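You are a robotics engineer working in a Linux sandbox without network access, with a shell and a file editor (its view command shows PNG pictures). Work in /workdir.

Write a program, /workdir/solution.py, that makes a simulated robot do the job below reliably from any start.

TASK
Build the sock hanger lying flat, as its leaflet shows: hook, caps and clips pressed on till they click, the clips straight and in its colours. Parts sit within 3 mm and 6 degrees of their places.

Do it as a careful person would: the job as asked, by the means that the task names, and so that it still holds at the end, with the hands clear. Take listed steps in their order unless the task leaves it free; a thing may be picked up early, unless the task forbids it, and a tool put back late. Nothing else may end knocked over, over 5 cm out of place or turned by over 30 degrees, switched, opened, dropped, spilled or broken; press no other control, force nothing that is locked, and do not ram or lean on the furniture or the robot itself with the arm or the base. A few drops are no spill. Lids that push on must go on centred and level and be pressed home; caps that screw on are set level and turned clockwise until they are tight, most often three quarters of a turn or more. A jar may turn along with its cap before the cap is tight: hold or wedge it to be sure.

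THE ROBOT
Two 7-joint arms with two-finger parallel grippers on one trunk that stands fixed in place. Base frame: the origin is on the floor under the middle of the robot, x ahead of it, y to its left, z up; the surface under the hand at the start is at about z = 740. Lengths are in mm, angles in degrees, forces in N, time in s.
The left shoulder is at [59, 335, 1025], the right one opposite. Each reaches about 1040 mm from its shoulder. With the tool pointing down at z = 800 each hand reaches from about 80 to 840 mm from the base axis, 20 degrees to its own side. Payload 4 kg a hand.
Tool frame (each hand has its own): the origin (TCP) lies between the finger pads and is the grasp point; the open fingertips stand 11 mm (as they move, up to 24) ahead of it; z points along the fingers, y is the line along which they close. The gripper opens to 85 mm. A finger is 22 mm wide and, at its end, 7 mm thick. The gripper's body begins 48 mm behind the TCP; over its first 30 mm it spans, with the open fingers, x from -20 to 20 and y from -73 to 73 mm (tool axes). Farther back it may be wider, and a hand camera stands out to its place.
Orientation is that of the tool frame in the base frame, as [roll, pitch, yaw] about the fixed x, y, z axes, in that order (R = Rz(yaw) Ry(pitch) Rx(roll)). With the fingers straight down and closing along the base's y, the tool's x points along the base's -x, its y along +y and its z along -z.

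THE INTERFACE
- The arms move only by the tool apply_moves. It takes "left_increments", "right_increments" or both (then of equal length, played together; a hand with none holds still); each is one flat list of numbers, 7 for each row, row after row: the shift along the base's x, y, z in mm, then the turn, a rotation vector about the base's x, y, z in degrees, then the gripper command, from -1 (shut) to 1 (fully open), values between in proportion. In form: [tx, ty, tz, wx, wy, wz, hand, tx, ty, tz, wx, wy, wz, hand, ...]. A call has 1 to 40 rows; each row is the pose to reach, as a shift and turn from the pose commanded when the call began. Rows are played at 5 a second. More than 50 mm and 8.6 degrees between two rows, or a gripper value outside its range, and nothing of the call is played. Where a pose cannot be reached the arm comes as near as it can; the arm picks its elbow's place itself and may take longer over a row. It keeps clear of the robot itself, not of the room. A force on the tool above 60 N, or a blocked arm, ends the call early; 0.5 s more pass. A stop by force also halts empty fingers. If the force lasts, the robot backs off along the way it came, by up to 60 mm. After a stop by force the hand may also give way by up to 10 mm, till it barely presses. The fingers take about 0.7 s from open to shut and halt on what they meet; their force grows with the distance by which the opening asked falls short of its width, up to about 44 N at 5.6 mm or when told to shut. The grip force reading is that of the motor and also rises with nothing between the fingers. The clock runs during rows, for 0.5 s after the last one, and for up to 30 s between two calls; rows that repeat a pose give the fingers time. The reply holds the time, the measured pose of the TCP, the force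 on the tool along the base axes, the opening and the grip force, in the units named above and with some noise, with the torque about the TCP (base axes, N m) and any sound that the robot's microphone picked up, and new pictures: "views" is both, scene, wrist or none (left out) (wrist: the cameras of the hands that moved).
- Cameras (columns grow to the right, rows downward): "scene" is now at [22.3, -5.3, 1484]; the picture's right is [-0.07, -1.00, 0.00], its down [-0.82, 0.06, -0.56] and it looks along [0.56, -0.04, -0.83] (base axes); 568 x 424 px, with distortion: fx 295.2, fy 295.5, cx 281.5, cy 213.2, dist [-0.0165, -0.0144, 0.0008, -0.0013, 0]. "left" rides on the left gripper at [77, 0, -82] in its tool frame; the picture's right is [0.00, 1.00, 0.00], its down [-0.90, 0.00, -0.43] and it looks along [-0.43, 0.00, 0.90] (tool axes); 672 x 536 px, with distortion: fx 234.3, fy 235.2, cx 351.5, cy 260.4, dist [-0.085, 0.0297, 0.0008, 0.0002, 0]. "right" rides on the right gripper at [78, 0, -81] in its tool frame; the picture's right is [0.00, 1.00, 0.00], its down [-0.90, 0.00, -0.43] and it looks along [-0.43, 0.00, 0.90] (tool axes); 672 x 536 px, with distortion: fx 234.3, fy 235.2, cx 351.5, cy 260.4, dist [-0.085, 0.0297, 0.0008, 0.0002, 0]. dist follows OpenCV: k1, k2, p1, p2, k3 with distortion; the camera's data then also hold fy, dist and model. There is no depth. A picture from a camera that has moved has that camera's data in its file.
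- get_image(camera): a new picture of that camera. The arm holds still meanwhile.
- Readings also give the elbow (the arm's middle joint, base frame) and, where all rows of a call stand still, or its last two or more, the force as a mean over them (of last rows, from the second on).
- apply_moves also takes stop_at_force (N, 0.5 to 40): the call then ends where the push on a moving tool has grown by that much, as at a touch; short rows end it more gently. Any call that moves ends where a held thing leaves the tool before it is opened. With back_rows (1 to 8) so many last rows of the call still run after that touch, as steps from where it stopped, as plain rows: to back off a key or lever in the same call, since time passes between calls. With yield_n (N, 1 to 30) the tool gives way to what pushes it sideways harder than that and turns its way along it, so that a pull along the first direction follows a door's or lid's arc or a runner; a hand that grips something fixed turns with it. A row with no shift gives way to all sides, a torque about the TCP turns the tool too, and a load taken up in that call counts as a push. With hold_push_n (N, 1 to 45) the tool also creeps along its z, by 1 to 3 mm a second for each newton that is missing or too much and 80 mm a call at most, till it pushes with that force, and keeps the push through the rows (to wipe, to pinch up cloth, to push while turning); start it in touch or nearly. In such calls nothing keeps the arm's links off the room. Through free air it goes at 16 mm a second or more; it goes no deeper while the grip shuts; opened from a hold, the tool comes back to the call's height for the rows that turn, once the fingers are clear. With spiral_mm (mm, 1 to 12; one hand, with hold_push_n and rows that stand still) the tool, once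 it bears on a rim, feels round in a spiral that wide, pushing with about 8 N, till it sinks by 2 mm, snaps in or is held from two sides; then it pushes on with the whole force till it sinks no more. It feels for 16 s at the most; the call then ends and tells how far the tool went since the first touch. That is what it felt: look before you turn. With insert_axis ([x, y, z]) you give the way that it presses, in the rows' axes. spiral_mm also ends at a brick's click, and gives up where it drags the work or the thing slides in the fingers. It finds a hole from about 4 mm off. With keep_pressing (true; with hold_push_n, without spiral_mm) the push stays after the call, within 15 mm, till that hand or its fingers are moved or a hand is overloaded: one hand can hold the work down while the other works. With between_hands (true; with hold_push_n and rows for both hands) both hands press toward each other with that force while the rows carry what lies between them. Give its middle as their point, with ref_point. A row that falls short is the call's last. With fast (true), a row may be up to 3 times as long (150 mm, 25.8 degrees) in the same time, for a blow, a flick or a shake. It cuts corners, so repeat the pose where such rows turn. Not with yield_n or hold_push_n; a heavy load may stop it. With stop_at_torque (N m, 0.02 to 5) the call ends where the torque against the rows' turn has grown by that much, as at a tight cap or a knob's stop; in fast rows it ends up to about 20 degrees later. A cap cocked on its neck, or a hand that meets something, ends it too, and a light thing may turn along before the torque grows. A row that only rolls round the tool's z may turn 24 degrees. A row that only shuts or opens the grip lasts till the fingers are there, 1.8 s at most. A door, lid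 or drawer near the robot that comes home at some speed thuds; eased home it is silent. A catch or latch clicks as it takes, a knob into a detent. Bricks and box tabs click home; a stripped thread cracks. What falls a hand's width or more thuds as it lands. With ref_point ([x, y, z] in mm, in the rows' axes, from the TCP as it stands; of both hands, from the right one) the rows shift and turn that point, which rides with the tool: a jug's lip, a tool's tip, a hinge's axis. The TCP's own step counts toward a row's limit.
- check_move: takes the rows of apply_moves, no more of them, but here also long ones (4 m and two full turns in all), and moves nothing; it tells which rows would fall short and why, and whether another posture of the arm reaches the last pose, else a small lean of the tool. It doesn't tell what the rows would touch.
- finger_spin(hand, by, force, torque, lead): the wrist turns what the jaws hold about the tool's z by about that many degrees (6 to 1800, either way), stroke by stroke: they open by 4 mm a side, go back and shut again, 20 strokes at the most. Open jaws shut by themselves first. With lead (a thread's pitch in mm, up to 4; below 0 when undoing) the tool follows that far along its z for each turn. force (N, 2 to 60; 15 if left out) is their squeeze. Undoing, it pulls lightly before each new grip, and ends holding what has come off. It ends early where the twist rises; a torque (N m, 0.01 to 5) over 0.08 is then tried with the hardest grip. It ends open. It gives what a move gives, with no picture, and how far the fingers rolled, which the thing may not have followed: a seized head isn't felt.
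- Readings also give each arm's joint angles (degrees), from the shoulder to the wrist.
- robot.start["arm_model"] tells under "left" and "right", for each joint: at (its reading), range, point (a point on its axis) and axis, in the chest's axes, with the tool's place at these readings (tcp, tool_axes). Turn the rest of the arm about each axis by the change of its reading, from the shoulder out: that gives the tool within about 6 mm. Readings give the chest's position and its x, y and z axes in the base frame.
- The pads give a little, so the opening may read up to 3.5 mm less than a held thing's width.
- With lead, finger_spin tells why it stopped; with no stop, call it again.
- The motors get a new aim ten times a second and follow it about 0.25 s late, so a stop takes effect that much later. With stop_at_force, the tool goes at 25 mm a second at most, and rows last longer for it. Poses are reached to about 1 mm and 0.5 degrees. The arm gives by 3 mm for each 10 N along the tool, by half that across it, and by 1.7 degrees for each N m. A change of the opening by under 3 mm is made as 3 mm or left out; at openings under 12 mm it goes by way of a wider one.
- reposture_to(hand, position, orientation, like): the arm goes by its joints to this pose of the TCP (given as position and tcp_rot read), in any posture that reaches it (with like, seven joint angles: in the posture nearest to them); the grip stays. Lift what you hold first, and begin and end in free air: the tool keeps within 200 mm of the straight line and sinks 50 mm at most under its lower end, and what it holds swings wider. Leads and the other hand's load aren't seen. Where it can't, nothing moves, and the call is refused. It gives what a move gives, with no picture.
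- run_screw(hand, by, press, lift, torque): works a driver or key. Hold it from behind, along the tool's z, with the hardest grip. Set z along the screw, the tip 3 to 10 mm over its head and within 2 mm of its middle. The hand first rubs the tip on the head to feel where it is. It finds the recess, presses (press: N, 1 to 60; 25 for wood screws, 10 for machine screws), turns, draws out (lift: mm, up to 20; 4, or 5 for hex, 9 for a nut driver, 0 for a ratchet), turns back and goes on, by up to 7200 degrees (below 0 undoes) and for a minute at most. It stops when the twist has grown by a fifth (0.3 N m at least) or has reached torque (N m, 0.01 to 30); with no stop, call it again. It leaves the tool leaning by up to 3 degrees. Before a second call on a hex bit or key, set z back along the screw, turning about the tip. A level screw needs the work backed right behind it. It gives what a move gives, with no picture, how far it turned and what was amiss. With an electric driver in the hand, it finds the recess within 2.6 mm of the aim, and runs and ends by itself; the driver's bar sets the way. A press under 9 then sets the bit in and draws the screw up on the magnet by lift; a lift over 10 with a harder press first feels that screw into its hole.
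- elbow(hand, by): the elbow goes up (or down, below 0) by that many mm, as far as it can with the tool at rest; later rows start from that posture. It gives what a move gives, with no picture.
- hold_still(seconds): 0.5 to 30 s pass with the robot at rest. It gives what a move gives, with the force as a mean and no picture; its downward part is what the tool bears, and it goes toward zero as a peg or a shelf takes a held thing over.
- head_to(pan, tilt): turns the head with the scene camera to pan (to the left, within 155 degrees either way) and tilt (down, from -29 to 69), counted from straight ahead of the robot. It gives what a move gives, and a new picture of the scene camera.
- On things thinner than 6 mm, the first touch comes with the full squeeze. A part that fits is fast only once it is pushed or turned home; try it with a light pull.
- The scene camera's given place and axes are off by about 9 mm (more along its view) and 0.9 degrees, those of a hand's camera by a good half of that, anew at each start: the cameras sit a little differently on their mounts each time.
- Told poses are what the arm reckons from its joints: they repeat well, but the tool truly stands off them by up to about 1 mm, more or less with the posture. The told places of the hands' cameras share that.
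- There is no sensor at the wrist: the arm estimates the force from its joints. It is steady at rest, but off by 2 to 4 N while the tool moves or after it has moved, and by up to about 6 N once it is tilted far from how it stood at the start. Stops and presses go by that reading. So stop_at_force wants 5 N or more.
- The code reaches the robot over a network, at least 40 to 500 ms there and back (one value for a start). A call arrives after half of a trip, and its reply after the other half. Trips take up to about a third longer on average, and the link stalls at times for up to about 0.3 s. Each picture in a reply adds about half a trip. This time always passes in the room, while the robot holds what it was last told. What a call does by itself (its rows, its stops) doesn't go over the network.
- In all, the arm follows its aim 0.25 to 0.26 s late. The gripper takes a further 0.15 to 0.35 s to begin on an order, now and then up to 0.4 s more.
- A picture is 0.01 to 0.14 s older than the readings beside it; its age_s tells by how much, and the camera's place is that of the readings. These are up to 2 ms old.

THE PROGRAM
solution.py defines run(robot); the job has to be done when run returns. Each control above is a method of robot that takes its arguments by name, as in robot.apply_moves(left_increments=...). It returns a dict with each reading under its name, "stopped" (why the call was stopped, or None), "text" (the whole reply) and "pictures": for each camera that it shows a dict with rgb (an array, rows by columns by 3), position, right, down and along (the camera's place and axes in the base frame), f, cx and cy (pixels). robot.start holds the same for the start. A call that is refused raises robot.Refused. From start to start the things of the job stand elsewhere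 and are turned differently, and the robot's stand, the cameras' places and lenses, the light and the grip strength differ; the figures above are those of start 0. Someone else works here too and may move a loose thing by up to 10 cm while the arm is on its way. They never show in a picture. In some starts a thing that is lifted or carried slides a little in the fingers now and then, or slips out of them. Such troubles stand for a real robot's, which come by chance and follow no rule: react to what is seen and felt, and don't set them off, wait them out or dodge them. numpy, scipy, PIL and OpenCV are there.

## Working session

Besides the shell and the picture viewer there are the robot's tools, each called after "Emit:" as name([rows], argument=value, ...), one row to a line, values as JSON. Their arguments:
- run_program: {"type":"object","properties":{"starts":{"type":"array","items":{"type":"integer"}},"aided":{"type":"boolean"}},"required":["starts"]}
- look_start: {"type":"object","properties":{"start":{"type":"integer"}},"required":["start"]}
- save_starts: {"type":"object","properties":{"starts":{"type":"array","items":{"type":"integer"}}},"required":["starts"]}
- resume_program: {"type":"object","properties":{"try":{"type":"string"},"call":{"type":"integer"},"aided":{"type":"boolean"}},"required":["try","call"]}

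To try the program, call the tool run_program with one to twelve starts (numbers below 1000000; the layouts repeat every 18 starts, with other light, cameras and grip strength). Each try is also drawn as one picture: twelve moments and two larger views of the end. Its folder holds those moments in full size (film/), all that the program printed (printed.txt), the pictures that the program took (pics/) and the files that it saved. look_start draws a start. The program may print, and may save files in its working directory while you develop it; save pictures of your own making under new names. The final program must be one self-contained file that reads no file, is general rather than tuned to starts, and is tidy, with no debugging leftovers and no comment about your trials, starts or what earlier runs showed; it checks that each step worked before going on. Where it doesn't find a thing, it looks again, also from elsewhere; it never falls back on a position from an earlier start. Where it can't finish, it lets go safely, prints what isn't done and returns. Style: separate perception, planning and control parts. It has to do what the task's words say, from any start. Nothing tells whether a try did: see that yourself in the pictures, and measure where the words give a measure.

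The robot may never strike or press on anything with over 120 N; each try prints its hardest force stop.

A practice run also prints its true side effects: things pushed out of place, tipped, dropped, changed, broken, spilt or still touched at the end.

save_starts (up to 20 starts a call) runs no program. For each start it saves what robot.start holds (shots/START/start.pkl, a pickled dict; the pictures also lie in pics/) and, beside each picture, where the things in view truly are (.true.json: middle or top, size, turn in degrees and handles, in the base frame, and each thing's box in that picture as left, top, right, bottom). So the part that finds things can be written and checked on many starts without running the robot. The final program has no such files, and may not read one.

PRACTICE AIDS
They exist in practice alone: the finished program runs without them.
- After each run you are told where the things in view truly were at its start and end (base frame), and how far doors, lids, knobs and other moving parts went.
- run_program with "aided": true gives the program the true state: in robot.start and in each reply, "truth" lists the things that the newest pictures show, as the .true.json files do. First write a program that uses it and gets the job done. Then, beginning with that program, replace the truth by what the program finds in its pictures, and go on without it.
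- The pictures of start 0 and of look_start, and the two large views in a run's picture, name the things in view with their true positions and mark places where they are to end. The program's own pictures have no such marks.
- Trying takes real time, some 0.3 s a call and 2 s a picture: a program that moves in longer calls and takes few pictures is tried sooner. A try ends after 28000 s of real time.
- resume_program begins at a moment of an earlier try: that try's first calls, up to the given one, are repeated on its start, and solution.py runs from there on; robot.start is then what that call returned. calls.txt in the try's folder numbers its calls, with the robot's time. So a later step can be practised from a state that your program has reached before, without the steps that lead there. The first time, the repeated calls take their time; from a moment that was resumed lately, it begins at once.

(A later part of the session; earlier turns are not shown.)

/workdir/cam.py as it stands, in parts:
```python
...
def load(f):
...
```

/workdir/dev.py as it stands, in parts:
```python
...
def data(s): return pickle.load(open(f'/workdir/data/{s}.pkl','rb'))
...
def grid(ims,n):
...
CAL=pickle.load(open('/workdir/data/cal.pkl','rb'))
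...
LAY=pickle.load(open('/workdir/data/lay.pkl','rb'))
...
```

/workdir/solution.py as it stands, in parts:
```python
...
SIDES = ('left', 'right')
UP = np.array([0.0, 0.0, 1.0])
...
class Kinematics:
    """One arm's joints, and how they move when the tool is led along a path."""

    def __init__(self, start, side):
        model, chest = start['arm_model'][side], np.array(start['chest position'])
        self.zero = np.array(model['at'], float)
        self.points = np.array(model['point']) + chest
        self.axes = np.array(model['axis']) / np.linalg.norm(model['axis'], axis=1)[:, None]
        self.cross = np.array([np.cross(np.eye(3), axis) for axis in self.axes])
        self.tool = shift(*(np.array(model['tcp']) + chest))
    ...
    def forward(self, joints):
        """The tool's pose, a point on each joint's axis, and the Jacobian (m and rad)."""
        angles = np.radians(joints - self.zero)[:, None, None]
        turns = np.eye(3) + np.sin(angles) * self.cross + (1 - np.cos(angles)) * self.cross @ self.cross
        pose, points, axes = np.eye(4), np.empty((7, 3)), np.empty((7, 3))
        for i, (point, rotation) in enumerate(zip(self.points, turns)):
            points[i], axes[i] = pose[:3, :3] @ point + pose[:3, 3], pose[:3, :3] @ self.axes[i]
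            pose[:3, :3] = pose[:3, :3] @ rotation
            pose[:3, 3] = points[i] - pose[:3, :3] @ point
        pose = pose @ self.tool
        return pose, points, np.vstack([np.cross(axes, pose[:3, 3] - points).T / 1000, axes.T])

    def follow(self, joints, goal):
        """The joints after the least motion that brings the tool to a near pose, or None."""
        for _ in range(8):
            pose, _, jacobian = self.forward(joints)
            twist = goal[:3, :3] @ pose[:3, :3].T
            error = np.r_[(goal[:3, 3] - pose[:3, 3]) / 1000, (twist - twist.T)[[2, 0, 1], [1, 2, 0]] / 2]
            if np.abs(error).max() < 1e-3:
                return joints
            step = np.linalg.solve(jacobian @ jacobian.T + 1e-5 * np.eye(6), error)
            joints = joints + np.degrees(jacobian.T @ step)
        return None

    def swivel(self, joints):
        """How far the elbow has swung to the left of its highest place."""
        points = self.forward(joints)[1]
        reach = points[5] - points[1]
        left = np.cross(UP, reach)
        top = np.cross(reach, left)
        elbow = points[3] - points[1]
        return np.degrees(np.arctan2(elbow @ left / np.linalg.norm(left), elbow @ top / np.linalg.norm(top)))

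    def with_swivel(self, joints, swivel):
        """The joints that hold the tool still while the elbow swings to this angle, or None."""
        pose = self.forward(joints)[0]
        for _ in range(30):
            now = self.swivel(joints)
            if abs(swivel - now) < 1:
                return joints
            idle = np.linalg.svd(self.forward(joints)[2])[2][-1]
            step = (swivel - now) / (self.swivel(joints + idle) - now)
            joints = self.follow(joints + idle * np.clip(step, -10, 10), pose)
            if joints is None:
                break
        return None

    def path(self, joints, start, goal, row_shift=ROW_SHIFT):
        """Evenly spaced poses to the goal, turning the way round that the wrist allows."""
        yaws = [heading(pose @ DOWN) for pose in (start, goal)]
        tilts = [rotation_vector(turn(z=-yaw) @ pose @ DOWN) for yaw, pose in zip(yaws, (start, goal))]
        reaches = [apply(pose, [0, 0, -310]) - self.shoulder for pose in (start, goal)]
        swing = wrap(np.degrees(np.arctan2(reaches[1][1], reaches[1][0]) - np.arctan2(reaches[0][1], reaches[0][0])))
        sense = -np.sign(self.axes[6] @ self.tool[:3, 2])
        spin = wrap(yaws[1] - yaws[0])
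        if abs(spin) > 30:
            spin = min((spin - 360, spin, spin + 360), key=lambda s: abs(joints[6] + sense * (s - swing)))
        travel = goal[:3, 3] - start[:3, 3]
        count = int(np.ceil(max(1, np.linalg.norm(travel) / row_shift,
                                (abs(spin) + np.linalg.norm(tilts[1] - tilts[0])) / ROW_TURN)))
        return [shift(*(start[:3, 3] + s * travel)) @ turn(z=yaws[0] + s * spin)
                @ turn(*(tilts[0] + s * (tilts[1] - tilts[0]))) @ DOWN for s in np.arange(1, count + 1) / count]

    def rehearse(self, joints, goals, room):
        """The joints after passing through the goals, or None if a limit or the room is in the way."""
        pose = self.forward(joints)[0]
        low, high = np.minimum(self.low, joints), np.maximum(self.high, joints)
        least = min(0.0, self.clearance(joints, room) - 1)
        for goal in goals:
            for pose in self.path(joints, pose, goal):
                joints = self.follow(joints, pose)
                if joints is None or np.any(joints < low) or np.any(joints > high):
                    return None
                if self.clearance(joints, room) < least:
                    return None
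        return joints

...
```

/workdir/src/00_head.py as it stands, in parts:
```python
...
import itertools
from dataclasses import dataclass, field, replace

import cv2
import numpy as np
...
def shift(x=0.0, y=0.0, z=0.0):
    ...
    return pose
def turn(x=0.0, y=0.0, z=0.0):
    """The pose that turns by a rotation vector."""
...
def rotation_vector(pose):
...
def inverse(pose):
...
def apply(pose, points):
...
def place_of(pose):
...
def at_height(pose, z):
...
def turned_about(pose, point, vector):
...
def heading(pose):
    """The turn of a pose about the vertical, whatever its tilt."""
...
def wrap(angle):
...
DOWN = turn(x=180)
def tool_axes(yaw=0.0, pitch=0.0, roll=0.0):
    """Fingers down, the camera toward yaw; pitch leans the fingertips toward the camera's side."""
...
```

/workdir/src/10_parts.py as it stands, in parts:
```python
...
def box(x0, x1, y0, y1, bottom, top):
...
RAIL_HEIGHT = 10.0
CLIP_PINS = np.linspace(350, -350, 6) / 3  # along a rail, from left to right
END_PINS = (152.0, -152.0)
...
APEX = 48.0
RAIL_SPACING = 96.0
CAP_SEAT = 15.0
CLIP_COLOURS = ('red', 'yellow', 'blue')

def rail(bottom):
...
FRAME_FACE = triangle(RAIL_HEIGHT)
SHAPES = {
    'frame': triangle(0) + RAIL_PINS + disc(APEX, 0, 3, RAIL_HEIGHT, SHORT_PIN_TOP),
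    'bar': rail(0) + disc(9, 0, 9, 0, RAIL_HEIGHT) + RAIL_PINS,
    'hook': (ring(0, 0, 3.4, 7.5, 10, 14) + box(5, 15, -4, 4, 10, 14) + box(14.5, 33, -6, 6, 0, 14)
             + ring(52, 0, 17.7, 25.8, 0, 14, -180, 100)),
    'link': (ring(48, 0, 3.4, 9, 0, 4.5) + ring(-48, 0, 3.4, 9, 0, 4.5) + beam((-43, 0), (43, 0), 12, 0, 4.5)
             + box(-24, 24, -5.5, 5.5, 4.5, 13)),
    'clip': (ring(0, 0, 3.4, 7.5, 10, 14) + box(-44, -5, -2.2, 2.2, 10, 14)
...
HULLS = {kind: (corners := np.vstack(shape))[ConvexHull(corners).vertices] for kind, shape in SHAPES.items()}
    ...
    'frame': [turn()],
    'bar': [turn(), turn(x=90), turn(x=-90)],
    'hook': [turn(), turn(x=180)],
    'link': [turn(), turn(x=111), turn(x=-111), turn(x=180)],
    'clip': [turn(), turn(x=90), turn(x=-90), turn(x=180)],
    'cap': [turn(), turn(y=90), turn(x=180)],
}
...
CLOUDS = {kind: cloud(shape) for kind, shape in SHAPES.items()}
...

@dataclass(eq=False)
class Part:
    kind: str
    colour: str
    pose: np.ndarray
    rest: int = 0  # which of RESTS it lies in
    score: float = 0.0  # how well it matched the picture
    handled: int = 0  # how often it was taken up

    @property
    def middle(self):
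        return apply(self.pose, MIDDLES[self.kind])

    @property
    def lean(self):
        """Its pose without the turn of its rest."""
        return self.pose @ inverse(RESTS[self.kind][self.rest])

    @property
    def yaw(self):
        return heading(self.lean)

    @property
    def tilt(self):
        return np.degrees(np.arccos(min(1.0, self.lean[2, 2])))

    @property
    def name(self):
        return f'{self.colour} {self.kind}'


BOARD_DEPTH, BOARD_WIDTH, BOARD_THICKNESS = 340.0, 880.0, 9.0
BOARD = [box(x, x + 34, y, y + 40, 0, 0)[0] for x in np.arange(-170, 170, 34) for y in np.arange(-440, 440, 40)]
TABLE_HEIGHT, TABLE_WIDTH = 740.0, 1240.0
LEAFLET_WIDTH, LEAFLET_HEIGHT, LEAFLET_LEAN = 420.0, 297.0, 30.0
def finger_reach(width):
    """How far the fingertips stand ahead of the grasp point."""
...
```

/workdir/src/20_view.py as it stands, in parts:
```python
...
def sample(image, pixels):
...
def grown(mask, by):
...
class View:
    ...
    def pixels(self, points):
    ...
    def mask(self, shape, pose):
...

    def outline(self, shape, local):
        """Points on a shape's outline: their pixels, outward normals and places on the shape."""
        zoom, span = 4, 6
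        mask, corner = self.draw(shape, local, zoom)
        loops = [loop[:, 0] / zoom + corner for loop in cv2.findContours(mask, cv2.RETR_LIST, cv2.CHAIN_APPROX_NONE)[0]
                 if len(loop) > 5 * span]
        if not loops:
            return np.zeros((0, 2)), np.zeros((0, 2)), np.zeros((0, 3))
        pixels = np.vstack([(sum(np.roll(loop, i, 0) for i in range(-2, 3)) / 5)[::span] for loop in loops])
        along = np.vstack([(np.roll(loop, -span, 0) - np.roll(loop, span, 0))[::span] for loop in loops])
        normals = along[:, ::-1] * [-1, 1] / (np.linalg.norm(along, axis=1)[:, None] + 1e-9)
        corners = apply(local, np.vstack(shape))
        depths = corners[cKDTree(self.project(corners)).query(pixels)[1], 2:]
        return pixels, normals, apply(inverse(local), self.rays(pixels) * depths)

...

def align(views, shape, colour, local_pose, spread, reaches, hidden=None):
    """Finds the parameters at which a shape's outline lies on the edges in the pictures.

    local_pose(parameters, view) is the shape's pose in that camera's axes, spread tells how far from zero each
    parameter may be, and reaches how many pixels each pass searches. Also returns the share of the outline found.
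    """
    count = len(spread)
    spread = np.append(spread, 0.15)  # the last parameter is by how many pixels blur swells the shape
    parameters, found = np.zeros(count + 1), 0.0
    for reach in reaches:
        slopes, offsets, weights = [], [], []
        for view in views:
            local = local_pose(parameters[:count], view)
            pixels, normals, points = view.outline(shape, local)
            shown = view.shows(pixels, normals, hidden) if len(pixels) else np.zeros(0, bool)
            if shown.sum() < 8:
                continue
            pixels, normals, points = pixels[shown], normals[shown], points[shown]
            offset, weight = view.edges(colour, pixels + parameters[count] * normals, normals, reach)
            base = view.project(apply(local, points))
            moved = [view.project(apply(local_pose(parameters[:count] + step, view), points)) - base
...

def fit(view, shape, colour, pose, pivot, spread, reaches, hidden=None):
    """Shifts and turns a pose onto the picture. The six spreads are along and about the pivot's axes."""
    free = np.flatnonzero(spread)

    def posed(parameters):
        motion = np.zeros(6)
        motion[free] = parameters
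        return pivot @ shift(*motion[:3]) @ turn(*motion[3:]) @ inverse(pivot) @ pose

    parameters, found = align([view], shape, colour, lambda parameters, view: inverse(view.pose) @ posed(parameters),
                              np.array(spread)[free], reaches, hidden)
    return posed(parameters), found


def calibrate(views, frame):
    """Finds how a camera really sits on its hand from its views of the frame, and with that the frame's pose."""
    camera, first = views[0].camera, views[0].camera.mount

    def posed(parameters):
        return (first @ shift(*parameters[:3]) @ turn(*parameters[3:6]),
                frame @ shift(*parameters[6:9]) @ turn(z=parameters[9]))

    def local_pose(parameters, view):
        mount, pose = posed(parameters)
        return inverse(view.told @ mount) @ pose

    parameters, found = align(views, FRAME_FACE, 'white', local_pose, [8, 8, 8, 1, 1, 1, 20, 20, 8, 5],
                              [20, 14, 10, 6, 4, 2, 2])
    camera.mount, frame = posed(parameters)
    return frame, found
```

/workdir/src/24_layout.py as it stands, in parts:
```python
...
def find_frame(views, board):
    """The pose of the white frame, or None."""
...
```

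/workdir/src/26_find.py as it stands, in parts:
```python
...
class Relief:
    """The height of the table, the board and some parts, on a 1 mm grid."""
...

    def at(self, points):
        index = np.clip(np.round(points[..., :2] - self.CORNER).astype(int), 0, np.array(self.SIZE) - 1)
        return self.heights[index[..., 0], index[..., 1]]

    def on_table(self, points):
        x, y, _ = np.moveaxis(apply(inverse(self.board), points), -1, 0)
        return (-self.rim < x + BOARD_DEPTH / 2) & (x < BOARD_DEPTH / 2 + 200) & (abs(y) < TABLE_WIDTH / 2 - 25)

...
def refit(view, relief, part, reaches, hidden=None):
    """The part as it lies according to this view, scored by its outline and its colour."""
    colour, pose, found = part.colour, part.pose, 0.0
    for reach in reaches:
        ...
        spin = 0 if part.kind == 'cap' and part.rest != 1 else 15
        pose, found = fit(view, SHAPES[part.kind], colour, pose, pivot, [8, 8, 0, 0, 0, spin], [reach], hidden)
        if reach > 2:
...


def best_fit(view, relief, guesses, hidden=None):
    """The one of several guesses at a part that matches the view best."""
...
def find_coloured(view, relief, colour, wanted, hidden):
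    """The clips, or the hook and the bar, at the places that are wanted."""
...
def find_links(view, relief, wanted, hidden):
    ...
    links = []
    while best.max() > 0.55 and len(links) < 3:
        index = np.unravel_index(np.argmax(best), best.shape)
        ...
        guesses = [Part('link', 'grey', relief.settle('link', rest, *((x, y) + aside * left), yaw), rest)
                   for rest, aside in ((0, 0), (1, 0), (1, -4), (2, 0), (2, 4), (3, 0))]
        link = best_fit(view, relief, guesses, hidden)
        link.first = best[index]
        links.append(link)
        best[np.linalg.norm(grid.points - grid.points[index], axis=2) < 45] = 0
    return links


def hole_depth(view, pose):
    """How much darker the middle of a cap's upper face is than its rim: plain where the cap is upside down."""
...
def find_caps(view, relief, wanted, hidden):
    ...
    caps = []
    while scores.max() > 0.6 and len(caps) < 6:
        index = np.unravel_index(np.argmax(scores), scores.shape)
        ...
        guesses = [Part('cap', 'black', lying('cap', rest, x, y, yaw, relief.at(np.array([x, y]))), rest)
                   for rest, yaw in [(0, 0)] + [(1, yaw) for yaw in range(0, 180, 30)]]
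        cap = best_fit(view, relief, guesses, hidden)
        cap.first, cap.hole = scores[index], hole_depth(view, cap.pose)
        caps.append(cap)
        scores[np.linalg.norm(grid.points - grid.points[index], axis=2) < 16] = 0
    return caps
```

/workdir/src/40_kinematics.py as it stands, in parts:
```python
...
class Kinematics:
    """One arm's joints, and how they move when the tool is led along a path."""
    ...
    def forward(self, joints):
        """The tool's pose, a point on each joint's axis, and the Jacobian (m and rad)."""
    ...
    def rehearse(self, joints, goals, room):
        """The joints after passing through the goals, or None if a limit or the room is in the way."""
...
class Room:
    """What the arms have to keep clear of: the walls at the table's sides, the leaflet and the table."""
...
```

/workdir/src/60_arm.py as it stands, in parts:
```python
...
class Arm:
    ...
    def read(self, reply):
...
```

View /workdir/v/a.png

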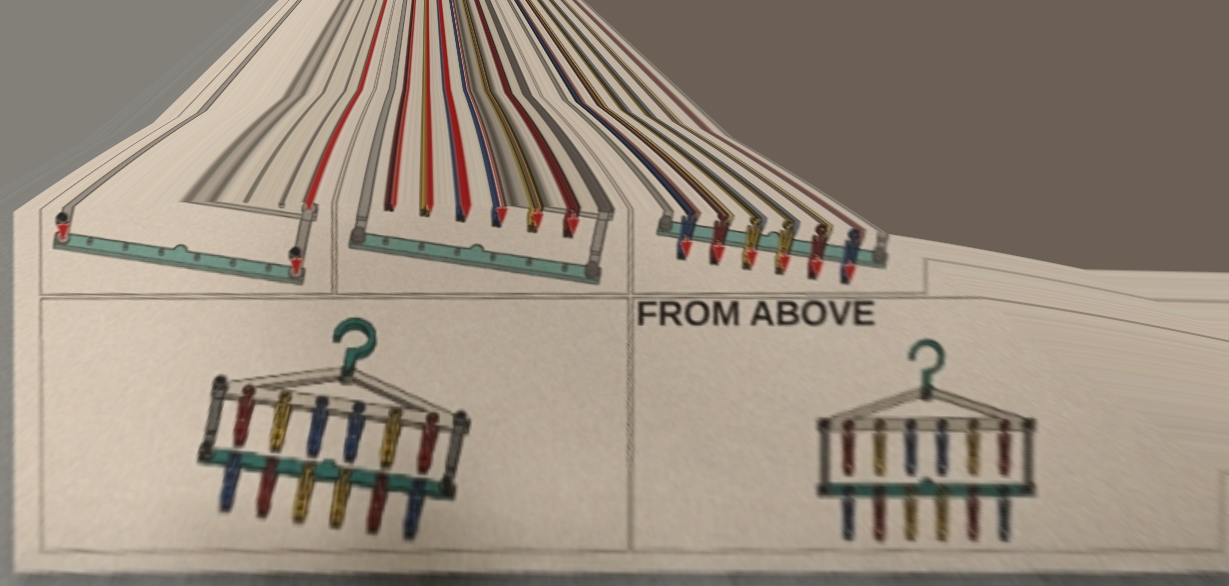

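```bash
cd /workdir && cat > t_tmp.py <<'E'
from dev import *
z=np.array([[CAL[s,h][2][2,3] for h in SIDES] for s in range(18)]); print(z.T, z.mean(), z.std(), z.mean(1).std())
print(np.array([rotation_vector(CAL[s,'left'][0]).tolist()+place_of(CAL[s,'left'][0]).tolist() for s in range(18)]).std(0))
L=pickle.load(open('runs/009_start0/log.pkl','rb')); st=L[0][2]
for name,k,o in L:
    if o and name=='apply_moves':
        for h in SIDES:
            F=np.array(o[h+'_contact_force'])
            if F[2]>33:
                K=Kinematics(st,h); q=np.array(o[h+'_joint angles']); J=K.forward(q)[2]
                print(h,F/F[2],o[h+'_wrist_torque'],o[h+'_tcp_rot'])
                for ks in ([1]*7,[4,4,4,4,1,1,1],[2,2,2,2,1,1,1]):
                    C=J@np.diag(1/np.array(ks,float))@J.T
                    f=np.linalg.solve(C[:3,:3],UP); f6=np.linalg.solve(C,np.r_[UP,0,0,0]); print('  ',ks,'free rot',f/f[2],'locked',f6[:3]/f6[2],'dir',C[:3,2]/C[2,2],'rot deg/mm',np.degrees(C[3:,2]/C[2,2])/1000, 'Czz',C[2,2])
print(st['arm_model']['left']['range']); print([k for k in L[5][2]]); 
t=time.time(); K=Kinematics(st,'left'); q=np.array(st['left_joint angles']); print(K.rehearse(q,[shift(450,250,850)@tool_axes(0,10)],Room()),time.time()-t)
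for name,k,o in L:
    if o and o.get('stopped'): print(o['text'][-700:]); print('STOPPED:',o['stopped']); break
for name,k,o in L:
    if o and 'snap' in o.get('text',''): print(o['text']); print({k:v for k,v in o.items() if k not in('text','pictures','truth')}); break
E
python3 t_tmp.py
```

```text
[[748.09 748.15 747.8  747.48 748.88 748.61 746.89 747.27 747.9  747.96 747.89 747.22 748.77 747.43 748.19 747.61 748.21 747.86]
 [748.69 747.73 748.25 749.04 748.03 748.95 748.45 748.52 748.14 748.69 749.43 749.16 747.8  748.79 747.57 748.37 747.55 747.92]] 748.146882209628 0.5879694309584359 0.28752058080702997
[0.27 0.28 0.35 3.66 3.03 6.28]
left [-0.27  0.19  1.  ] [-0.01, -0.48, 0.27] [179.9, -0.6, 0.0]
   [1, 1, 1, 1, 1, 1, 1] free rot [-0.4   0.24  1.  ] locked [ 0.38 -0.17  1.  ] dir [ 0.76 -0.45  1.  ] rot deg/mm [-0.07 -0.13 -0.  ] Czz 0.25237877507881146
   [4, 4, 4, 4, 1, 1, 1] free rot [-0.25  0.15  1.  ] locked [0.05 0.02 1.  ] dir [ 0.77 -0.45  1.  ] rot deg/mm [-0.07 -0.13 -0.  ] Czz 0.06309915055893146
   [2, 2, 2, 2, 1, 1, 1] free rot [-0.34  0.2   1.  ] locked [ 0.21 -0.06  1.  ] dir [ 0.76 -0.45  1.  ] rot deg/mm [-0.07 -0.13 -0.  ] Czz 0.12619235873222479
left [-0.24  0.16  1.  ] [-0.05, -0.49, 0.27] [179.8, -0.7, 0.0]
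   [1, 1, 1, 1, 1, 1, 1] free rot [-0.4   0.24  1.  ] locked [ 0.38 -0.16  1.  ] dir [ 0.76 -0.45  1.  ] rot deg/mm [-0.07 -0.13 -0.  ] Czz 0.2526734615709668
   [4, 4, 4, 4, 1, 1, 1] free rot [-0.26  0.15  1.  ] locked [0.05 0.02 1.  ] dir [ 0.77 -0.46  1.  ] rot deg/mm [-0.07 -0.13 -0.  ] Czz 0.06317739544515893
   [2, 2, 2, 2, 1, 1, 1] free rot [-0.34  0.2   1.  ] locked [ 0.21 -0.06  1.  ] dir [ 0.76 -0.45  1.  ] rot deg/mm [-0.07 -0.13 -0.  ] Czz 0.1263427508204282
right [-0.29 -0.09  1.  ] [-0.25, -0.61, 0.1] [-179.8, -0.6, -0.4]
   [1, 1, 1, 1, 1, 1, 1] free rot [-0.38 -0.26  1.  ] locked [0.37 0.17 1.  ] dir [0.75 0.5  1.  ] rot deg/mm [ 0.08 -0.13  0.  ] Czz 0.24555607958462577
   [4, 4, 4, 4, 1, 1, 1] free rot [-0.24 -0.16  1.  ] locked [ 0.06 -0.03  1.  ] dir [0.76 0.5  1.  ] rot deg/mm [ 0.08 -0.13  0.  ] Czz 0.061397365577157276
   [2, 2, 2, 2, 1, 1, 1] free rot [-0.32 -0.21  1.  ] locked [0.21 0.06 1.  ] dir [0.75 0.5  1.  ] rot deg/mm [ 0.08 -0.13  0.  ] Czz 0.12278360357964678
[[-175.0, 175.0], [-126.0, 126.0], [-175.0, 175.0], [2.0, 145.0], [-175.0, 175.0], [-117.0, 117.0], [-175.0, 175.0]]
['stopped', 'text', 't', 'left_position', 'left_tcp_rot', 'left_contact_force', 'left_wrist_torque', 'left_width', 'left_grasp_force', 'left_joint angles', 'left_elbow', 'right_position', 'right_tcp_rot', 'right_contact_force', 'right_wrist_torque', 'right_width', 'right_grasp_force', 'right_joint angles', 'right_elbow', "left joints allow a turn about the tool's z of", 'chest position', 'chest axes', 'head pan, tilt', 'truth', 'pictures']
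[ 18.6   23.02   7.05 122.02  -1.48  25.35 -11.05] 0.01265716552734375
2, 3.3, 36.2, -31.9]
left_elbow: [310.0, 206.1, 1339.9]
right_position: [450.2, -329.3, 999.6]
right_tcp_rot: [179.9, 0.1, 0.0]
right_contact_force: [-2.3, 0.3, 0.1]
right_wrist_torque: [-0.03, -0.38, 0.1]
right_width: 85.2
right_grasp_force: 0.0
right_joint angles: [-5.3, 14.2, -6.7, 99.1, 1.9, 66.9, -1.9]
right_elbow: [162.2, -345.1, 1433.0]
left joints allow a turn about the tool's z of: [260.0, -200.0]
chest position: [0.0, -0.1, 1025.0]
chest axes: [[1.0, 0.0, 0.0], [0.0, 1.0, 0.0], [0.0, 0.0, 1.0]]
head pan, tilt: [-3.8, 55.7]
stopped in row 15 (left hand): the force on the tool changed by as much as was asked; the commanded pose now lies on the row's line, as far along as the tool got
STOPPED: stopped in row 15 (left hand): the force on the tool changed by as much as was asked; the commanded pose now lies on the row's line, as far along as the tool got
t: 72.6
left_position: [448.9, 329.7, 1000.1]
left_tcp_rot: [-180.0, 0.1, -0.2]
left_contact_force: [-0.9, 0.1, 0.7]
left_mean force: [-0.9, 0.12, 0.69]
left_wrist_torque: [0.01, -0.14, 0.24]
left_width: 33.7
left_grasp_force: 0.1
left_joint angles: [-0.3, 14.0, -0.2, 99.2, 0.0, 67.0, 0.3]
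left_elbow: [162.0, 336.0, 1433.0]
right_position: [447.9, -82.8, 774.4]
right_tcp_rot: [-179.8, -0.6, -0.4]
right_contact_force: [-10.5, -3.4, 35.9]
right_mean force: [-10.52, -3.38, 36.14]
right_wrist_torque: [-0.25, -0.61, 0.1]
right_width: 17.2
right_grasp_force: 44.1
right_joint angles: [30.1, 41.3, -3.4, 103.8, 4.1, 34.4, -36.4]
right_elbow: [303.0, -195.0, 1340.9]
right joints allow a turn about the tool's z of: [200.0, -260.0]
chest position: [-0.7, 0.1, 1024.8]
chest axes: [[1.0, 0.0, 0.0007], [0.0, 1.0, 0.0], [-0.0007, 0.0, 1.0]]
head pan, tilt: [-3.8, 55.7]
heard: snap
{'stopped': None, 't': 72.6, 'left_position': [448.9, 329.7, 1000.1], 'left_tcp_rot': [-180.0, 0.1, -0.2], 'left_contact_force': [-0.9, 0.1, 0.7], 'left_mean force': [-0.9, 0.12, 0.69], 'left_wrist_torque': [0.01, -0.14, 0.24], 'left_width': 33.7, 'left_grasp_force': 0.1, 'left_joint angles': [-0.3, 14.0, -0.2, 99.2, 0.0, 67.0, 0.3], 'left_elbow': [162.0, 336.0, 1433.0], 'right_position': [447.9, -82.8, 774.4], 'right_tcp_rot': [-179.8, -0.6, -0.4], 'right_contact_force': [-10.5, -3.4, 35.9], 'right_mean force': [-10.52, -3.38, 36.14], 'right_wrist_torque': [-0.25, -0.61, 0.1], 'right_width': 17.2, 'right_grasp_force': 44.1, 'right_joint angles': [30.1, 41.3, -3.4, 103.8, 4.1, 34.4, -36.4], 'right_elbow': [303.0, -195.0, 1340.9], "right joints allow a turn about the tool's z of": [200.0, -260.0], 'chest position': [-0.7, 0.1, 1024.8], 'chest axes': [[1.0, 0.0, 0.0007], [0.0, 1.0, 0.0], [-0.0007, 0.0, 1.0]], 'head pan, tilt': [-3.8, 55.7], 'heard': 'snap'}
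```

```bash
cd /workdir && python3 - <<'E'
import re
def sub(f,a,b):
    s=open(f).read(); assert s.count(a)==1,(f,a,s.count(a)); open(f,'w').write(s.replace(a,b))
f='src/10_parts.py'
sub(f,"'bar': [turn(), turn(x=90), turn(x=-90)],","'bar': [turn(), turn(y=90), turn(y=-90)],")
sub(f,"'link': [turn(), turn(x=111), turn(x=-111), turn(x=180)],","'link': [turn(), turn(x=111), turn(x=-111)],")
sub(f,"box(-24, 24, -5.5, 5.5, 4.5, 13)","box(-24, 24, -6, 6, 4.5, 13)")
sub(f,"""    handled: int = 0  # how often it was taken up
""","""    handled: int = 0  # how often it was taken up
    failures: int = 0  # how often something went wrong with it
""")
f='src/20_view.py'
sub(f,'''def align(views, shape, colour, local_pose, spread, reaches, hidden=None):
    """Finds the parameters at which a shape's outline lies on the edges in the pictures.

    local_pose(parameters, view) is the shape's pose in that camera's axes, spread tells how far from zero each
    parameter may be, and reaches how many pixels each pass searches. Also returns the share of the outline found.
    """''','''def align(targets, local_pose, spread, reaches):
    """Finds the parameters at which a thing's outline lies on the edges in the pictures.

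    Each target is a view, a shape, its colour and the pixels that hide it. local_pose(parameters, view) is the
    thing's pose in that camera's axes, spread tells how far from zero each parameter may be, and reaches how many
    pixels each pass searches. Also returns the share of the outline that was found.
    """''')
sub(f,"        for view in views:\n            local = local_pose","        for view, shape, colour, hidden in targets:\n            local = local_pose")
sub(f,'''def fit(view, shape, colour, pose, pivot, spread, reaches, hidden=None):
    """Shifts and turns a pose onto the picture. The six spreads are along and about the pivot's axes."""''','''def fit(targets, pose, pivot, spread, reaches):
    """Shifts and turns a pose onto the pictures. The six spreads are along and about the pivot's axes."""''')
sub(f,'''align([view], shape, colour, lambda parameters, view: inverse(view.pose) @ posed(parameters),
                              np.array(spread)[free], reaches, hidden)''','''align(targets, lambda parameters, view: inverse(view.pose) @ posed(parameters),
                              np.array(spread)[free], reaches)''')
sub(f,'''align(views, FRAME_FACE, 'white', local_pose, [8, 8, 8, 1, 1, 1, 20, 20, 8, 5],
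                              [20, 14, 10, 6, 4, 2, 2])''','''align([(view, FRAME_FACE, 'white', None) for view in views], local_pose,
                              [8, 8, 8, 1, 1, 1, 20, 20, 8, 5], [20, 14, 10, 6, 4, 2, 2])''')
f='src/24_layout.py'
sub(f,'''    def posed(parameters):
        return pose @ shift(*parameters[:2]) @ turn(z=parameters[2])

    parameters, found = align(views, shape, colour, lambda parameters, view: inverse(view.pose) @ posed(parameters),
                              [20, 20, 5], reaches)
    return posed(parameters), found
''','''    return fit([(view, shape, colour, None) for view in views], pose, pose, [20, 20, 0, 0, 0, 5], reaches)
''')
f='src/26_find.py'
sub(f,"fit(view, SHAPES[part.kind], colour, pose, pivot, [8, 8, 0, 0, 0, spin], [reach], hidden)","fit([(view, SHAPES[part.kind], colour, hidden)], pose, pivot, [8, 8, 0, 0, 0, spin], [reach])")
sub(f,"""    def on_table(self, points):""","""    def on_board(self, points):
        x, y, _ = np.moveaxis(np.abs(apply(inverse(self.board), points)), -1, 0)
        return (x < BOARD_DEPTH / 2) & (y < BOARD_WIDTH / 2)

    def on_table(self, points):""")
sub(f,"""    while best.max() > 0.55 and len(links) < 3:""","""    while best.max() > 0.65 and len(links) < 2:""")
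sub(f,"""                   for rest, aside in ((0, 0), (1, 0), (1, -4), (2, 0), (2, 4), (3, 0))]
        link = best_fit(view, relief, guesses, hidden)
        link.first = best[index]
        links.append(link)
""","""                   for rest, aside in ((0, 0), (1, 0), (1, -4), (2, 0), (2, 4))]
        plain = relief.on_board(apply(guesses[0].pose, HULLS['link'])).all()
        links.append(best_fit(view, relief, guesses if plain else guesses[:1], hidden))
""")
sub(f,"while scores.max() > 0.6 and len(caps) < 6:","while scores.max() > 0.8 and len(caps) < 5:")
sub(f,"""                   for rest, yaw in [(0, 0)] + [(1, yaw) for yaw in range(0, 180, 30)]]
        cap = best_fit(view, relief, guesses, hidden)
        cap.first, cap.hole = scores[index], hole_depth(view, cap.pose)
        caps.append(cap)
""","""                   for rest, yaw in [(0, 0), (2, 0)] + [(1, yaw) for yaw in range(0, 360, 30)]]
        cap = best_fit(view, relief, guesses, hidden)
        if cap.rest != 1:
            cap = refit(view, relief, guesses[int(hole_depth(view, cap.pose) > 0.45)], [5, 3, 2], hidden)
        caps.append(cap)
""")
E
cat > t_tmp.py <<'E'
from dev import *
# all parts: poses at start in board coordinates
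for s in range(18):
    D=data(s); B=LAY[s][0]
    print(s,[(t['name'].split()[0][0]+t['name'].split()[-1],*np.round(apply(inverse(B),t['centre'])).astype(int).tolist(),t['tilt']) for t in D['things'] if t['tilt']>3], len(D['things']))
E
python3 t_tmp.py
```

```text
0 [('thook', 171, -98, 7, 14), ('bcap', 45, 462, -3, 180), ('bcap', 201, 133, -3, 180), ('yclip', -198, -217, 0, 90)] 17
1 [] 20
2 [('yclip', 4, -443, 6, 12), ('rclip', 6, 449, 5, 14)] 17
3 [('bcap', 196, -442, -3, 180), ('yclip', -170, -415, 7, 17)] 16
4 [('glink', 218, 320, 2, 5), ('glink', 205, -354, 2, 7), ('bcap', 193, -223, -3, 180)] 19
5 [('rclip', -194, 324, 0, 90), ('glink', 193, -427, -1, 111)] 18
6 [('tbar', -201, 55, 4, 90), ('bcap', 182, 19, -1, 90)] 16
7 [('yclip', -129, -446, 6, 11)] 16
8 [('thook', 180, -201, 5, 15), ('bclip', -166, 220, 8, 14), ('yclip', -109, -465, 0, 90)] 16
9 [('glink', 178, -377, 4, 23)] 16
10 [('glink', 164, 444, 5, 20), ('glink', 148, -449, 4, 20)] 16
11 [('rclip', -171, 451, 4, 15)] 17
12 [('rclip', -188, 172, 0, 90)] 18
13 [] 19
14 [('tbar', -187, 94, 8, 13), ('yclip', -161, -445, 6, 13)] 17
15 [('yclip', -187, -191, 0, 90), ('glink', 198, 403, 3, 6)] 18
16 [('yclip', -191, -80, 0, 90), ('bclip', -67, -437, 8, 14)] 19
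17 [('glink', 196, 380, 4, 6), ('yclip', -191, -383, 0, 90), ('rclip', -2, 466, 0, 90)] 18
```

```bash
cd /workdir && python3 - <<'E'
def sub(f,a,b):
    s=open(f).read(); assert s.count(a)==1,(f,a,s.count(a)); open(f,'w').write(s.replace(a,b))
f='src/10_parts.py'
sub(f,"'cap': [turn(), turn(y=90), turn(x=180)],","'cap': [turn(), turn(y=90), turn(y=180)],")
sub(f,"""BOARD_DEPTH, BOARD_WIDTH,""",'''@dataclass(eq=False)
class Slot:
    """A part's place in the finished hanger."""
    kind: str
    colour: str
    base: str  # what it sits on
    seat: np.ndarray  # its pose in the axes of that
    name: str
    filled: bool = False


def building_steps(frame_colours, bar_colours):
    """The leaflet's steps in their order, each as the slots that it fills."""
    ends = list(zip(SIDES, END_PINS))
    return [
        [Slot('frame', 'white', 'board', shift(FRAME_ON_BOARD), 'the frame')],
        [Slot('hook', 'teal', 'frame', shift(APEX), 'the hook')],
        [Slot('bar', 'teal', 'frame', shift(-RAIL_SPACING), 'the bar')],
        [Slot('link', 'grey', 'frame', shift(-RAIL_SPACING / 2, y, RAIL_HEIGHT), f'the {side} link')
         for side, y in ends],
        [Slot('cap', 'black', base, shift(0, y, CAP_SEAT), f"the {base}'s {side} cap")
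         for base in ('frame', 'bar') for side, y in ends],
        *([Slot('clip', colour, base, shift(0, y), f"the {base}'s clip {number}")
           for number, (colour, y) in enumerate(zip(colours, CLIP_PINS), 1)]
          for base, colours in (('frame', frame_colours), ('bar', bar_colours)))]


BOARD_DEPTH, BOARD_WIDTH,''')
sub(f,"CAP_SEAT = 15.0\n","FRAME_ON_BOARD = 30.0  # ahead of the board's middle: there the whole hanger lies on the board\nCAP_SEAT = 15.0\n")
f='src/20_view.py'
sub(f,'''    def outline(self, shape, local):''','''    def silhouette(self, parts, margin=4):
        solids = [apply(part.pose, solid) for part in parts for solid in SHAPES[part.kind]]
        return grown(self.mask(solids, np.eye(4)), margin) if solids else np.zeros(self.rgb.shape[:2], bool)

    def share(self, part):
        """How much of a part is in free view."""
        return float(sample(self.clear, self.pixels(apply(part.pose, CLOUDS[part.kind][None, ::7]))).mean())

    def outline(self, shape, local):''')
f='src/26_find.py'
sub(f,'''    def at(self, points):
        index = np.clip(np.round(points[..., :2] - self.CORNER).astype(int), 0, np.array(self.SIZE) - 1)
        return self.heights[index[..., 0], index[..., 1]]
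''','''    def look_up(self, grid, points):
        index = np.clip(np.round(points[..., :2] - self.CORNER).astype(int), 0, np.array(self.SIZE) - 1)
        return grid[index[..., 0], index[..., 1]]

    def at(self, points):
        return self.look_up(self.heights, points)

    @cached_property
    def spaces(self):
        level = self.board[2, 3]
        bare = (np.abs(self.heights - level) < 0.01) | (np.abs(self.heights - level + BOARD_THICKNESS) < 0.01)
        return cv2.distanceTransform(np.uint8(bare), cv2.DIST_L2, 3)

    def space(self, points):
        """The level distance to the nearest part."""
        return self.look_up(self.spaces, points)
''')
sub(f,'''    def on_board(self, points):
        x, y, _ = np.moveaxis(np.abs(apply(inverse(self.board), points)), -1, 0)
        return (x < BOARD_DEPTH / 2) & (y < BOARD_WIDTH / 2)''','''    def on_board(self, points, margin=0.0):
        x, y, _ = np.moveaxis(np.abs(apply(inverse(self.board), points)), -1, 0)
        return (x < BOARD_DEPTH / 2 - margin) & (y < BOARD_WIDTH / 2 - margin)''')
sub('src/00_head.py',"from dataclasses import dataclass, field, replace\n","from dataclasses import dataclass, field, replace\nfrom functools import cached_property\n")
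E
cat > src/30_scene.py <<'E'


def find_held(view, part):
    """A part as it really lies between the fingers, given how it should."""
    pivot = view.tool @ shift(z=finger_reach(view.width) - 4)
    target, best = (view, SHAPES[part.kind], part.colour, None), None
    spread = [3, 0.5, 1, 0, 0, 0] if part.kind == 'cap' else [3, 0.5, 1, 0.5, 3, 2]
    for slid in (0, -6, 6):
        start = pivot @ shift(slid) @ inverse(pivot) @ part.pose
        pose, found = fit([target], start, pivot, spread, [8, 5, 3, 2, 2])
        if best is None or found > best.score + 0.1:
            best = replace(part, pose=pose, score=found)
        if best.score > 0.7:
            break
    return best


# ======================================================================================
# Perception: what is known of the scene
# ======================================================================================

class Scene:
    """Where the board, the leaflet, the loose parts and the growing hanger are."""

    def __init__(self, board, rim, frame):
        self.board, self.rim, self.leaflet = board, rim, None
        self.frame, self.bar = Part('frame', 'white', frame), None
        self.loose, self.steps = [self.frame], []
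        self.fresh = []  # the loose parts that the last picture showed closely

    @property
    def level(self):
        return self.board[2, 3]

    @property
    def slots(self):
        return [slot for step in self.steps for slot in step]

    def missing(self, kind):
        return [slot for slot in self.slots if slot.kind == kind and not slot.filled]

    def place(self, slot):
        base = {'frame': self.frame, 'bar': self.bar}.get(slot.base)
        return (self.board if base is None else base.pose) @ slot.seat

    def built(self):
        rails = {'frame': self.frame, 'bar': self.bar}
        return [rails.get(slot.kind) or Part(slot.kind, slot.colour, self.place(slot))
                for slot in self.slots if slot.filled]

    def planned(self):
        """The parts of the finished hanger."""
        poses, parts = {'board': self.board}, []
        for slot in self.slots:
            settled = slot.kind == 'frame' and slot.filled
            poses[slot.kind] = self.frame.pose if settled else poses[slot.base] @ slot.seat
            parts.append(Part(slot.kind, slot.colour, poses[slot.kind]))
        return parts

    def relief(self, parts):
        return Relief(self.board, self.rim, parts)

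    def others(self, part):
        return self.built() + [other for other in self.loose if other is not part]

    def fill(self, slot, part):
        slot.filled = True
        if slot.kind == 'bar':
            self.bar = part
        if part in self.loose:
            self.loose.remove(part)

    def take(self, part):
        self.loose.remove(part)
        self.fresh = []
        part.handled += 1

    def observe(self, view, focus, radius, held=None):
        """Brings the loose parts around a point up to date."""
        def wanted(points):
            return np.linalg.norm((points - focus)[..., :2], axis=-1) < radius

        known = self.built() + ([held] if held else [])
        relief, found = self.relief(self.built()), []
        hidden = grown(view.mask(LEAFLET_STAND, self.leaflet), 6)
        for colour in CLIP_COLOURS + (('teal',) if self.missing('bar') else ()):
            alike = [part for part in known if part.colour == colour]
            found += find_coloured(view, relief, colour, wanted, hidden | view.silhouette(alike))
        hidden |= view.silhouette(known + found + [self.frame])
        for kind, find in (('link', find_links), ('cap', find_caps)):
            if self.missing(kind):
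                found += find(view, relief, wanted, hidden)
                hidden |= view.silhouette(found)
        self.merge(view, focus, [part for part in found if view.share(part) > 0.8])

    def merge(self, view, focus, found):
        self.fresh = []
        for old in [part for part in self.loose if part is not self.frame]:
            near = [new for new in found if new.name == old.name and np.linalg.norm(new.middle - old.middle) < 30]
            close = np.linalg.norm((old.middle - focus)[:2]) < 50
            if near:
                new = min(near, key=lambda new: np.linalg.norm(new.middle - old.middle))
                found.remove(new)
                if old.kind == 'cap' and old.handled and old.rest == new.rest == 1 and abs(wrap(new.yaw - old.yaw)) > 90:
                    new.pose = turned_about(new.pose, new.middle, 180 * UP)  # its two ends look alike from the side
                old.pose, old.rest, old.score = new.pose, new.rest, new.score
                self.fresh += [old] * bool(close)
            elif close and view.share(old) > 0.8:
                self.loose.remove(old)
        self.loose += found

    def track(self, view, rail, held=None):
        """Follows the frame or the bar as it shifts a little. Returns how well it was seen."""
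        others = self.others(rail) + ([held] if held else [])
        hidden = view.silhouette([part for part in others if part is not rail], 3)
        targets = [(view, FRAME_FACE if rail is self.frame else SHAPES['bar'], rail.colour, hidden)]
        caps = [apply(slot.seat, SHAPES['cap'][0]) for slot in self.slots
                if slot.filled and slot.kind == 'cap' and slot.base == rail.kind]
        if caps:
            targets.append((view, caps, 'black', view.silhouette([held] if held else [], 3)))
        below = apply(inverse(rail.pose), place_of(view.pose))[1]
        pose, found = fit(targets, rail.pose, rail.pose @ shift(0, below), [3, 3, 1, 0, 0, 1.5], [8, 5, 3, 2, 2])
        if found > 0.5:
            rail.pose = at_height(pose, self.level)
        return found

    def locate_work(self, view):
        """Finds the frame and the bar anew in a view from high up. Returns whether both were seen."""
        if self.track(view, self.frame) < 0.7:
            pose = find_frame([view], self.board)
            if pose is None:
                return False
            if self.bar and len(self.missing('link')) < 2:
                self.bar.pose = pose @ inverse(self.frame.pose) @ self.bar.pose
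            self.frame.pose = pose
        return self.track(view, self.frame) > 0.6 and (self.bar is None or self.track(view, self.bar) > 0.6)
E
cat > src/40_kinematics.py <<'E'


# ======================================================================================
# Planning: the arm's reach and the room
# ======================================================================================

CAMERA_IN_TOOL = np.array([77.0, 0.0, -82.0])
WRIST_IN_TOOL = np.array([0.0, 0.0, -310.0])
HAND_BALLS = np.array([  # x, y, z in the tool frame and radius
    [0, 0, 5, 22], [0, 30, -20, 22], [0, -30, -20, 22], [0, 52, -60, 23], [0, -52, -60, 23],
    [0, 0, -90, 42], [77, 0, -92, 34], [0, 0, -150, 48], [0, 0, -230, 48], [0, 0, -310, 55]], float)
ELBOW_RADIUS = 80.0
JOINT_MARGIN = np.array([8.0, 6.0, 8.0, 3.0, 8.0, 4.0, 8.0])
LEAST_ELBOW_BEND, LEAST_WRIST_BEND = 18.0, 14.0
JOINT_STIFFNESS = np.array([370.0] * 4 + [93.0] * 3)  # N m per radian
ROW_SHIFT, ROW_TURN = 45.0, 8.0


class Kinematics:
    """One arm's joints, and how they move when the tool is led along a path."""

    def __init__(self, start, side):
        model, chest = start['arm_model'][side], np.array(start['chest position'])
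        self.zero = np.array(model['at'], float)
        self.points = np.array(model['point']) + chest
        self.axes = np.array(model['axis']) / np.linalg.norm(model['axis'], axis=1)[:, None]
        self.cross = np.array([np.cross(np.eye(3), axis) for axis in self.axes])
        self.tool = shift(*(np.array(model['tcp']) + chest))
        self.tool[:3, :3] = Rotation.from_matrix(np.array(model['tool_axes']).T).as_matrix()
        limits = np.array(model['range'])
        self.low, self.high = limits[:, 0] + JOINT_MARGIN, limits[:, 1] - JOINT_MARGIN
        self.low[3], self.low[5] = LEAST_ELBOW_BEND, LEAST_WRIST_BEND
        self.shoulder = self.points[1]

    def forward(self, joints):
        """The tool's pose, a point on each joint's axis, and the Jacobian (m and rad)."""
        angles = np.radians(joints - self.zero)[:, None, None]
        turns = np.eye(3) + np.sin(angles) * self.cross + (1 - np.cos(angles)) * self.cross @ self.cross
        pose, points, axes = np.eye(4), np.empty((7, 3)), np.empty((7, 3))
        for i, (point, rotation) in enumerate(zip(self.points, turns)):
            points[i], axes[i] = pose[:3, :3] @ point + pose[:3, 3], pose[:3, :3] @ self.axes[i]
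            pose[:3, :3] = pose[:3, :3] @ rotation
            pose[:3, 3] = points[i] - pose[:3, :3] @ point
        pose = pose @ self.tool
        return pose, points, np.vstack([np.cross(axes, pose[:3, 3] - points).T / 1000, axes.T])

    def follow(self, joints, goal):
        """The joints after the least motion that brings the tool to a near pose, or None."""
        for _ in range(8):
            pose, _, jacobian = self.forward(joints)
            twist = goal[:3, :3] @ pose[:3, :3].T
            error = np.r_[(goal[:3, 3] - pose[:3, 3]) / 1000, (twist - twist.T)[[2, 0, 1], [1, 2, 0]] / 2]
            if np.abs(error).max() < 1e-3:
                return joints
            step = np.linalg.solve(jacobian @ jacobian.T + 1e-5 * np.eye(6), error)
            joints = joints + np.degrees(jacobian.T @ step)
        return None

    def give(self, joints, lever):
        """The shift and turn that have to be asked of the tool for each newton of push down at a lever."""
        jacobian = self.forward(joints)[2]
        motion = jacobian @ (jacobian.T @ np.r_[-UP, np.cross(lever / 1000, -UP)] / JOINT_STIFFNESS)
        return motion[:3] * 1000, np.degrees(motion[3:])

    def swivel(self, joints):
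        """How far the elbow has swung to the left of its highest place."""
        points = self.forward(joints)[1]
        reach = points[5] - points[1]
        left = np.cross(UP, reach)
        top = np.cross(reach, left)
        elbow = points[3] - points[1]
        return np.degrees(np.arctan2(elbow @ left / np.linalg.norm(left), elbow @ top / np.linalg.norm(top)))

    def with_swivel(self, joints, swivel):
        """The joints that hold the tool still while the elbow swings to this angle, or None."""
        pose = self.forward(joints)[0]
        for _ in range(30):
            now = self.swivel(joints)
            if abs(swivel - now) < 1:
                return joints
            idle = np.linalg.svd(self.forward(joints)[2])[2][-1]
            step = (swivel - now) / (self.swivel(joints + idle) - now)
            joints = self.follow(joints + idle * np.clip(step, -10, 10), pose)
            if joints is None:
                break
        return None

    def path(self, joints, start, goal, row_shift=ROW_SHIFT):
        """Evenly spaced poses to the goal, turning the way round that the wrist allows."""
        yaws = [heading(pose @ DOWN) for pose in (start, goal)]
        tilts = [rotation_vector(turn(z=-yaw) @ pose @ DOWN) for yaw, pose in zip(yaws, (start, goal))]
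        reaches = [apply(pose, WRIST_IN_TOOL) - self.shoulder for pose in (start, goal)]
        swing = wrap(np.degrees(np.arctan2(reaches[1][1], reaches[1][0]) - np.arctan2(reaches[0][1], reaches[0][0])))
        sense = -np.sign(self.axes[6] @ self.tool[:3, 2])
        spin = wrap(yaws[1] - yaws[0])
        if abs(spin) > 20:
            spin = min((spin - 360, spin, spin + 360), key=lambda s: abs(joints[6] + sense * (s - swing)))
        travel = goal[:3, 3] - start[:3, 3]
        count = int(np.ceil(max(1, np.linalg.norm(travel) / row_shift,
                                (abs(spin) + np.linalg.norm(tilts[1] - tilts[0])) / ROW_TURN)))
        return [shift(*(start[:3, 3] + s * travel)) @ turn(z=yaws[0] + s * spin)
                @ turn(*(tilts[0] + s * (tilts[1] - tilts[0]))) @ DOWN for s in np.arange(1, count + 1) / count]

    def rehearse(self, joints, goals, room, spare=0.0):
        """The joints after passing through the goals, or None if a limit or the room is in the way."""
        pose = self.forward(joints)[0]
        low, high = np.minimum(self.low + spare, joints - 2), np.maximum(self.high - spare, joints + 2)
        least = min(spare, self.clearance(joints, room) - 2)
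        for goal in goals:
            for pose in self.path(joints, pose, goal):
                joints = self.follow(joints, pose)
                if joints is None or np.any(joints < low) or np.any(joints > high):
                    return None
                if self.clearance(joints, room) < least:
                    return None
        return joints

    def clearance(self, joints, room):
        pose, points, _ = self.forward(joints)
        balls = np.vstack([np.c_[apply(pose, HAND_BALLS[:, :3]), HAND_BALLS[:, 3]],
                           np.c_[[(points[3] + points[5]) / 2, points[3]], [ELBOW_RADIUS] * 2],
                           np.c_[apply(pose, room.load), np.zeros(len(room.load))]])
        return room.clearance(balls[:, :3], balls[:, 3])


@dataclass
class Room:
    """What an arm has to keep clear of: the walls at the table's sides, the leaflet and the other hand."""
    middle: float = 0.0
    half_width: float = 500.0
    leaflet: np.ndarray = None  # the middle of its lower edge; x points to its back, y along the edge
    leaflet_width: float = TABLE_WIDTH
    other_hand: np.ndarray = None
    load: np.ndarray = field(default_factory=lambda: np.zeros((0, 3)))  # points of a held part, in the tool frame

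    def clearance(self, centres, radii):
        gaps = self.half_width - np.abs(centres[:, 1] - self.middle)
        if self.other_hand is not None:
            apart = centres - self.other_hand
            gaps = np.minimum(gaps, np.linalg.norm(np.c_[apart[:, :2], np.minimum(apart[:, 2], 0)], axis=1) - 110)
        if self.leaflet is not None:
            x, y, z = apply(inverse(self.leaflet), centres).T
            lean = np.radians(LEAFLET_LEAN)
            outside = np.array([z * np.sin(lean) - x * np.cos(lean), np.abs(y) - self.leaflet_width / 2,
                                z - LEAFLET_HEIGHT * np.cos(lean)])
            gaps = np.minimum(gaps, np.linalg.norm(np.maximum(outside, 0), axis=0))
        return float((gaps - radii).min() - 6)


class Reach:
    """Finds the ways by which one arm gets to poses."""
    SWING_HEIGHT = 880.0  # the elbow is swung only with the hand this high
    LONGEST, EASY = 718.0, (460.0, 650.0)  # distances from the shoulder to the wrist

    def __init__(self, kinematics, side):
        self.kinematics, self.outward = kinematics, 1 if side == 'left' else -1
        self.room, self.known = Room(), {}
        self.neutral = shift(500, 260 * self.outward, self.SWING_HEIGHT) @ tool_axes(0, 0)
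        joints = kinematics.zero
        for pose in kinematics.path(joints, kinematics.tool, self.neutral):
            joints = kinematics.with_swivel(kinematics.follow(joints, pose), 0)
        self.postures = [kinematics.with_swivel(joints, swivel) for swivel in (0, 15, -15)]

    @property
    def parking(self):
        """Where the hand waits while the other works."""
        aside = min(400, self.outward * self.room.middle + self.room.half_width - 140)
        return shift(250, self.outward * aside, 1000) @ tool_axes(0, 0)

    def set_room(self, **changes):
        self.room, self.known = replace(self.room, **changes), {}

    def stretch(self, wrists):
        return np.linalg.norm(wrists - self.kinematics.shoulder, axis=-1)

    def strain(self, wrists):
        """How far wrist places lie outside the easy range."""
        stretch = self.stretch(wrists)
        return np.maximum(0, np.maximum(self.EASY[0] - stretch, stretch - self.EASY[1]))

    def allows(self, pose, rise=50.0):
        """Whether the hand can come down to a pose from above."""
        if self.stretch(apply(pose, WRIST_IN_TOOL)) > self.LONGEST:
            return False
        key = (*np.round(pose[:3, 3] / 3), *np.round(pose[:3, :3] * 40).ravel(), rise)
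        if key not in self.known:
            self.known[key] = any(self.kinematics.rehearse(joints, [shift(z=rise) @ pose, pose], self.room, 4) is not None
                                  for joints in self.postures)
        return self.known[key]

    def route(self, joints, goals, then, load):
        """Legs to the goals, from which the arm can then go on, or None.

        A leg is a list of poses, and the joints to which the elbow is swung before it or None.
        """
        kinematics, room = self.kinematics, replace(self.room, load=load)

        def onward(joints, legs, swivels):
            for swivel in swivels:
                start = joints if swivel is None else kinematics.with_swivel(joints, swivel)
                if start is None or kinematics.clearance(start, room) < min(0, kinematics.clearance(joints, room)):
                    continue
                end = kinematics.rehearse(start, legs[0] + (then if len(legs) == 1 else []), room)
                if end is None or swivel is None and len(legs) == 1 and abs(kinematics.swivel(end)) > 30:
                    continue
                rest = onward(end, legs[1:], (None, 0, 15, -15, 30, -30)) if len(legs) > 1 else []
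                if rest is not None:
                    return [(None if swivel is None else start, legs[0])] + rest
            return None

        pose = kinematics.forward(joints)[0]
        high = at_height(pose, max(pose[2, 3], self.SWING_HEIGHT))
        for legs in ([goals], [[high], goals], [[self.neutral], goals], [[high], [self.neutral], goals]):
            route = onward(joints, legs, [None])
            if route:
                return route
        return None

    def viewpoints(self, point, gap, yaw, pitch, roll=0.0, ray=-27.0):
        """Poses from which the camera sees a point from that far, along a ray that many degrees off the fingers."""
        outward = np.r_[(point - self.kinematics.shoulder)[:2], 0]
        for lean in (0, 10, -10, 20, -20, 30):
            axes = turn(*np.cross(outward, UP) * lean / np.linalg.norm(outward)) @ tool_axes(yaw, pitch, roll)
            sight = CAMERA_IN_TOOL + gap * np.array([np.sin(np.radians(ray)), 0, np.cos(np.radians(ray))])
            yield shift(*(point - apply(axes, sight))) @ axes
E
```

```text
(no output)
```

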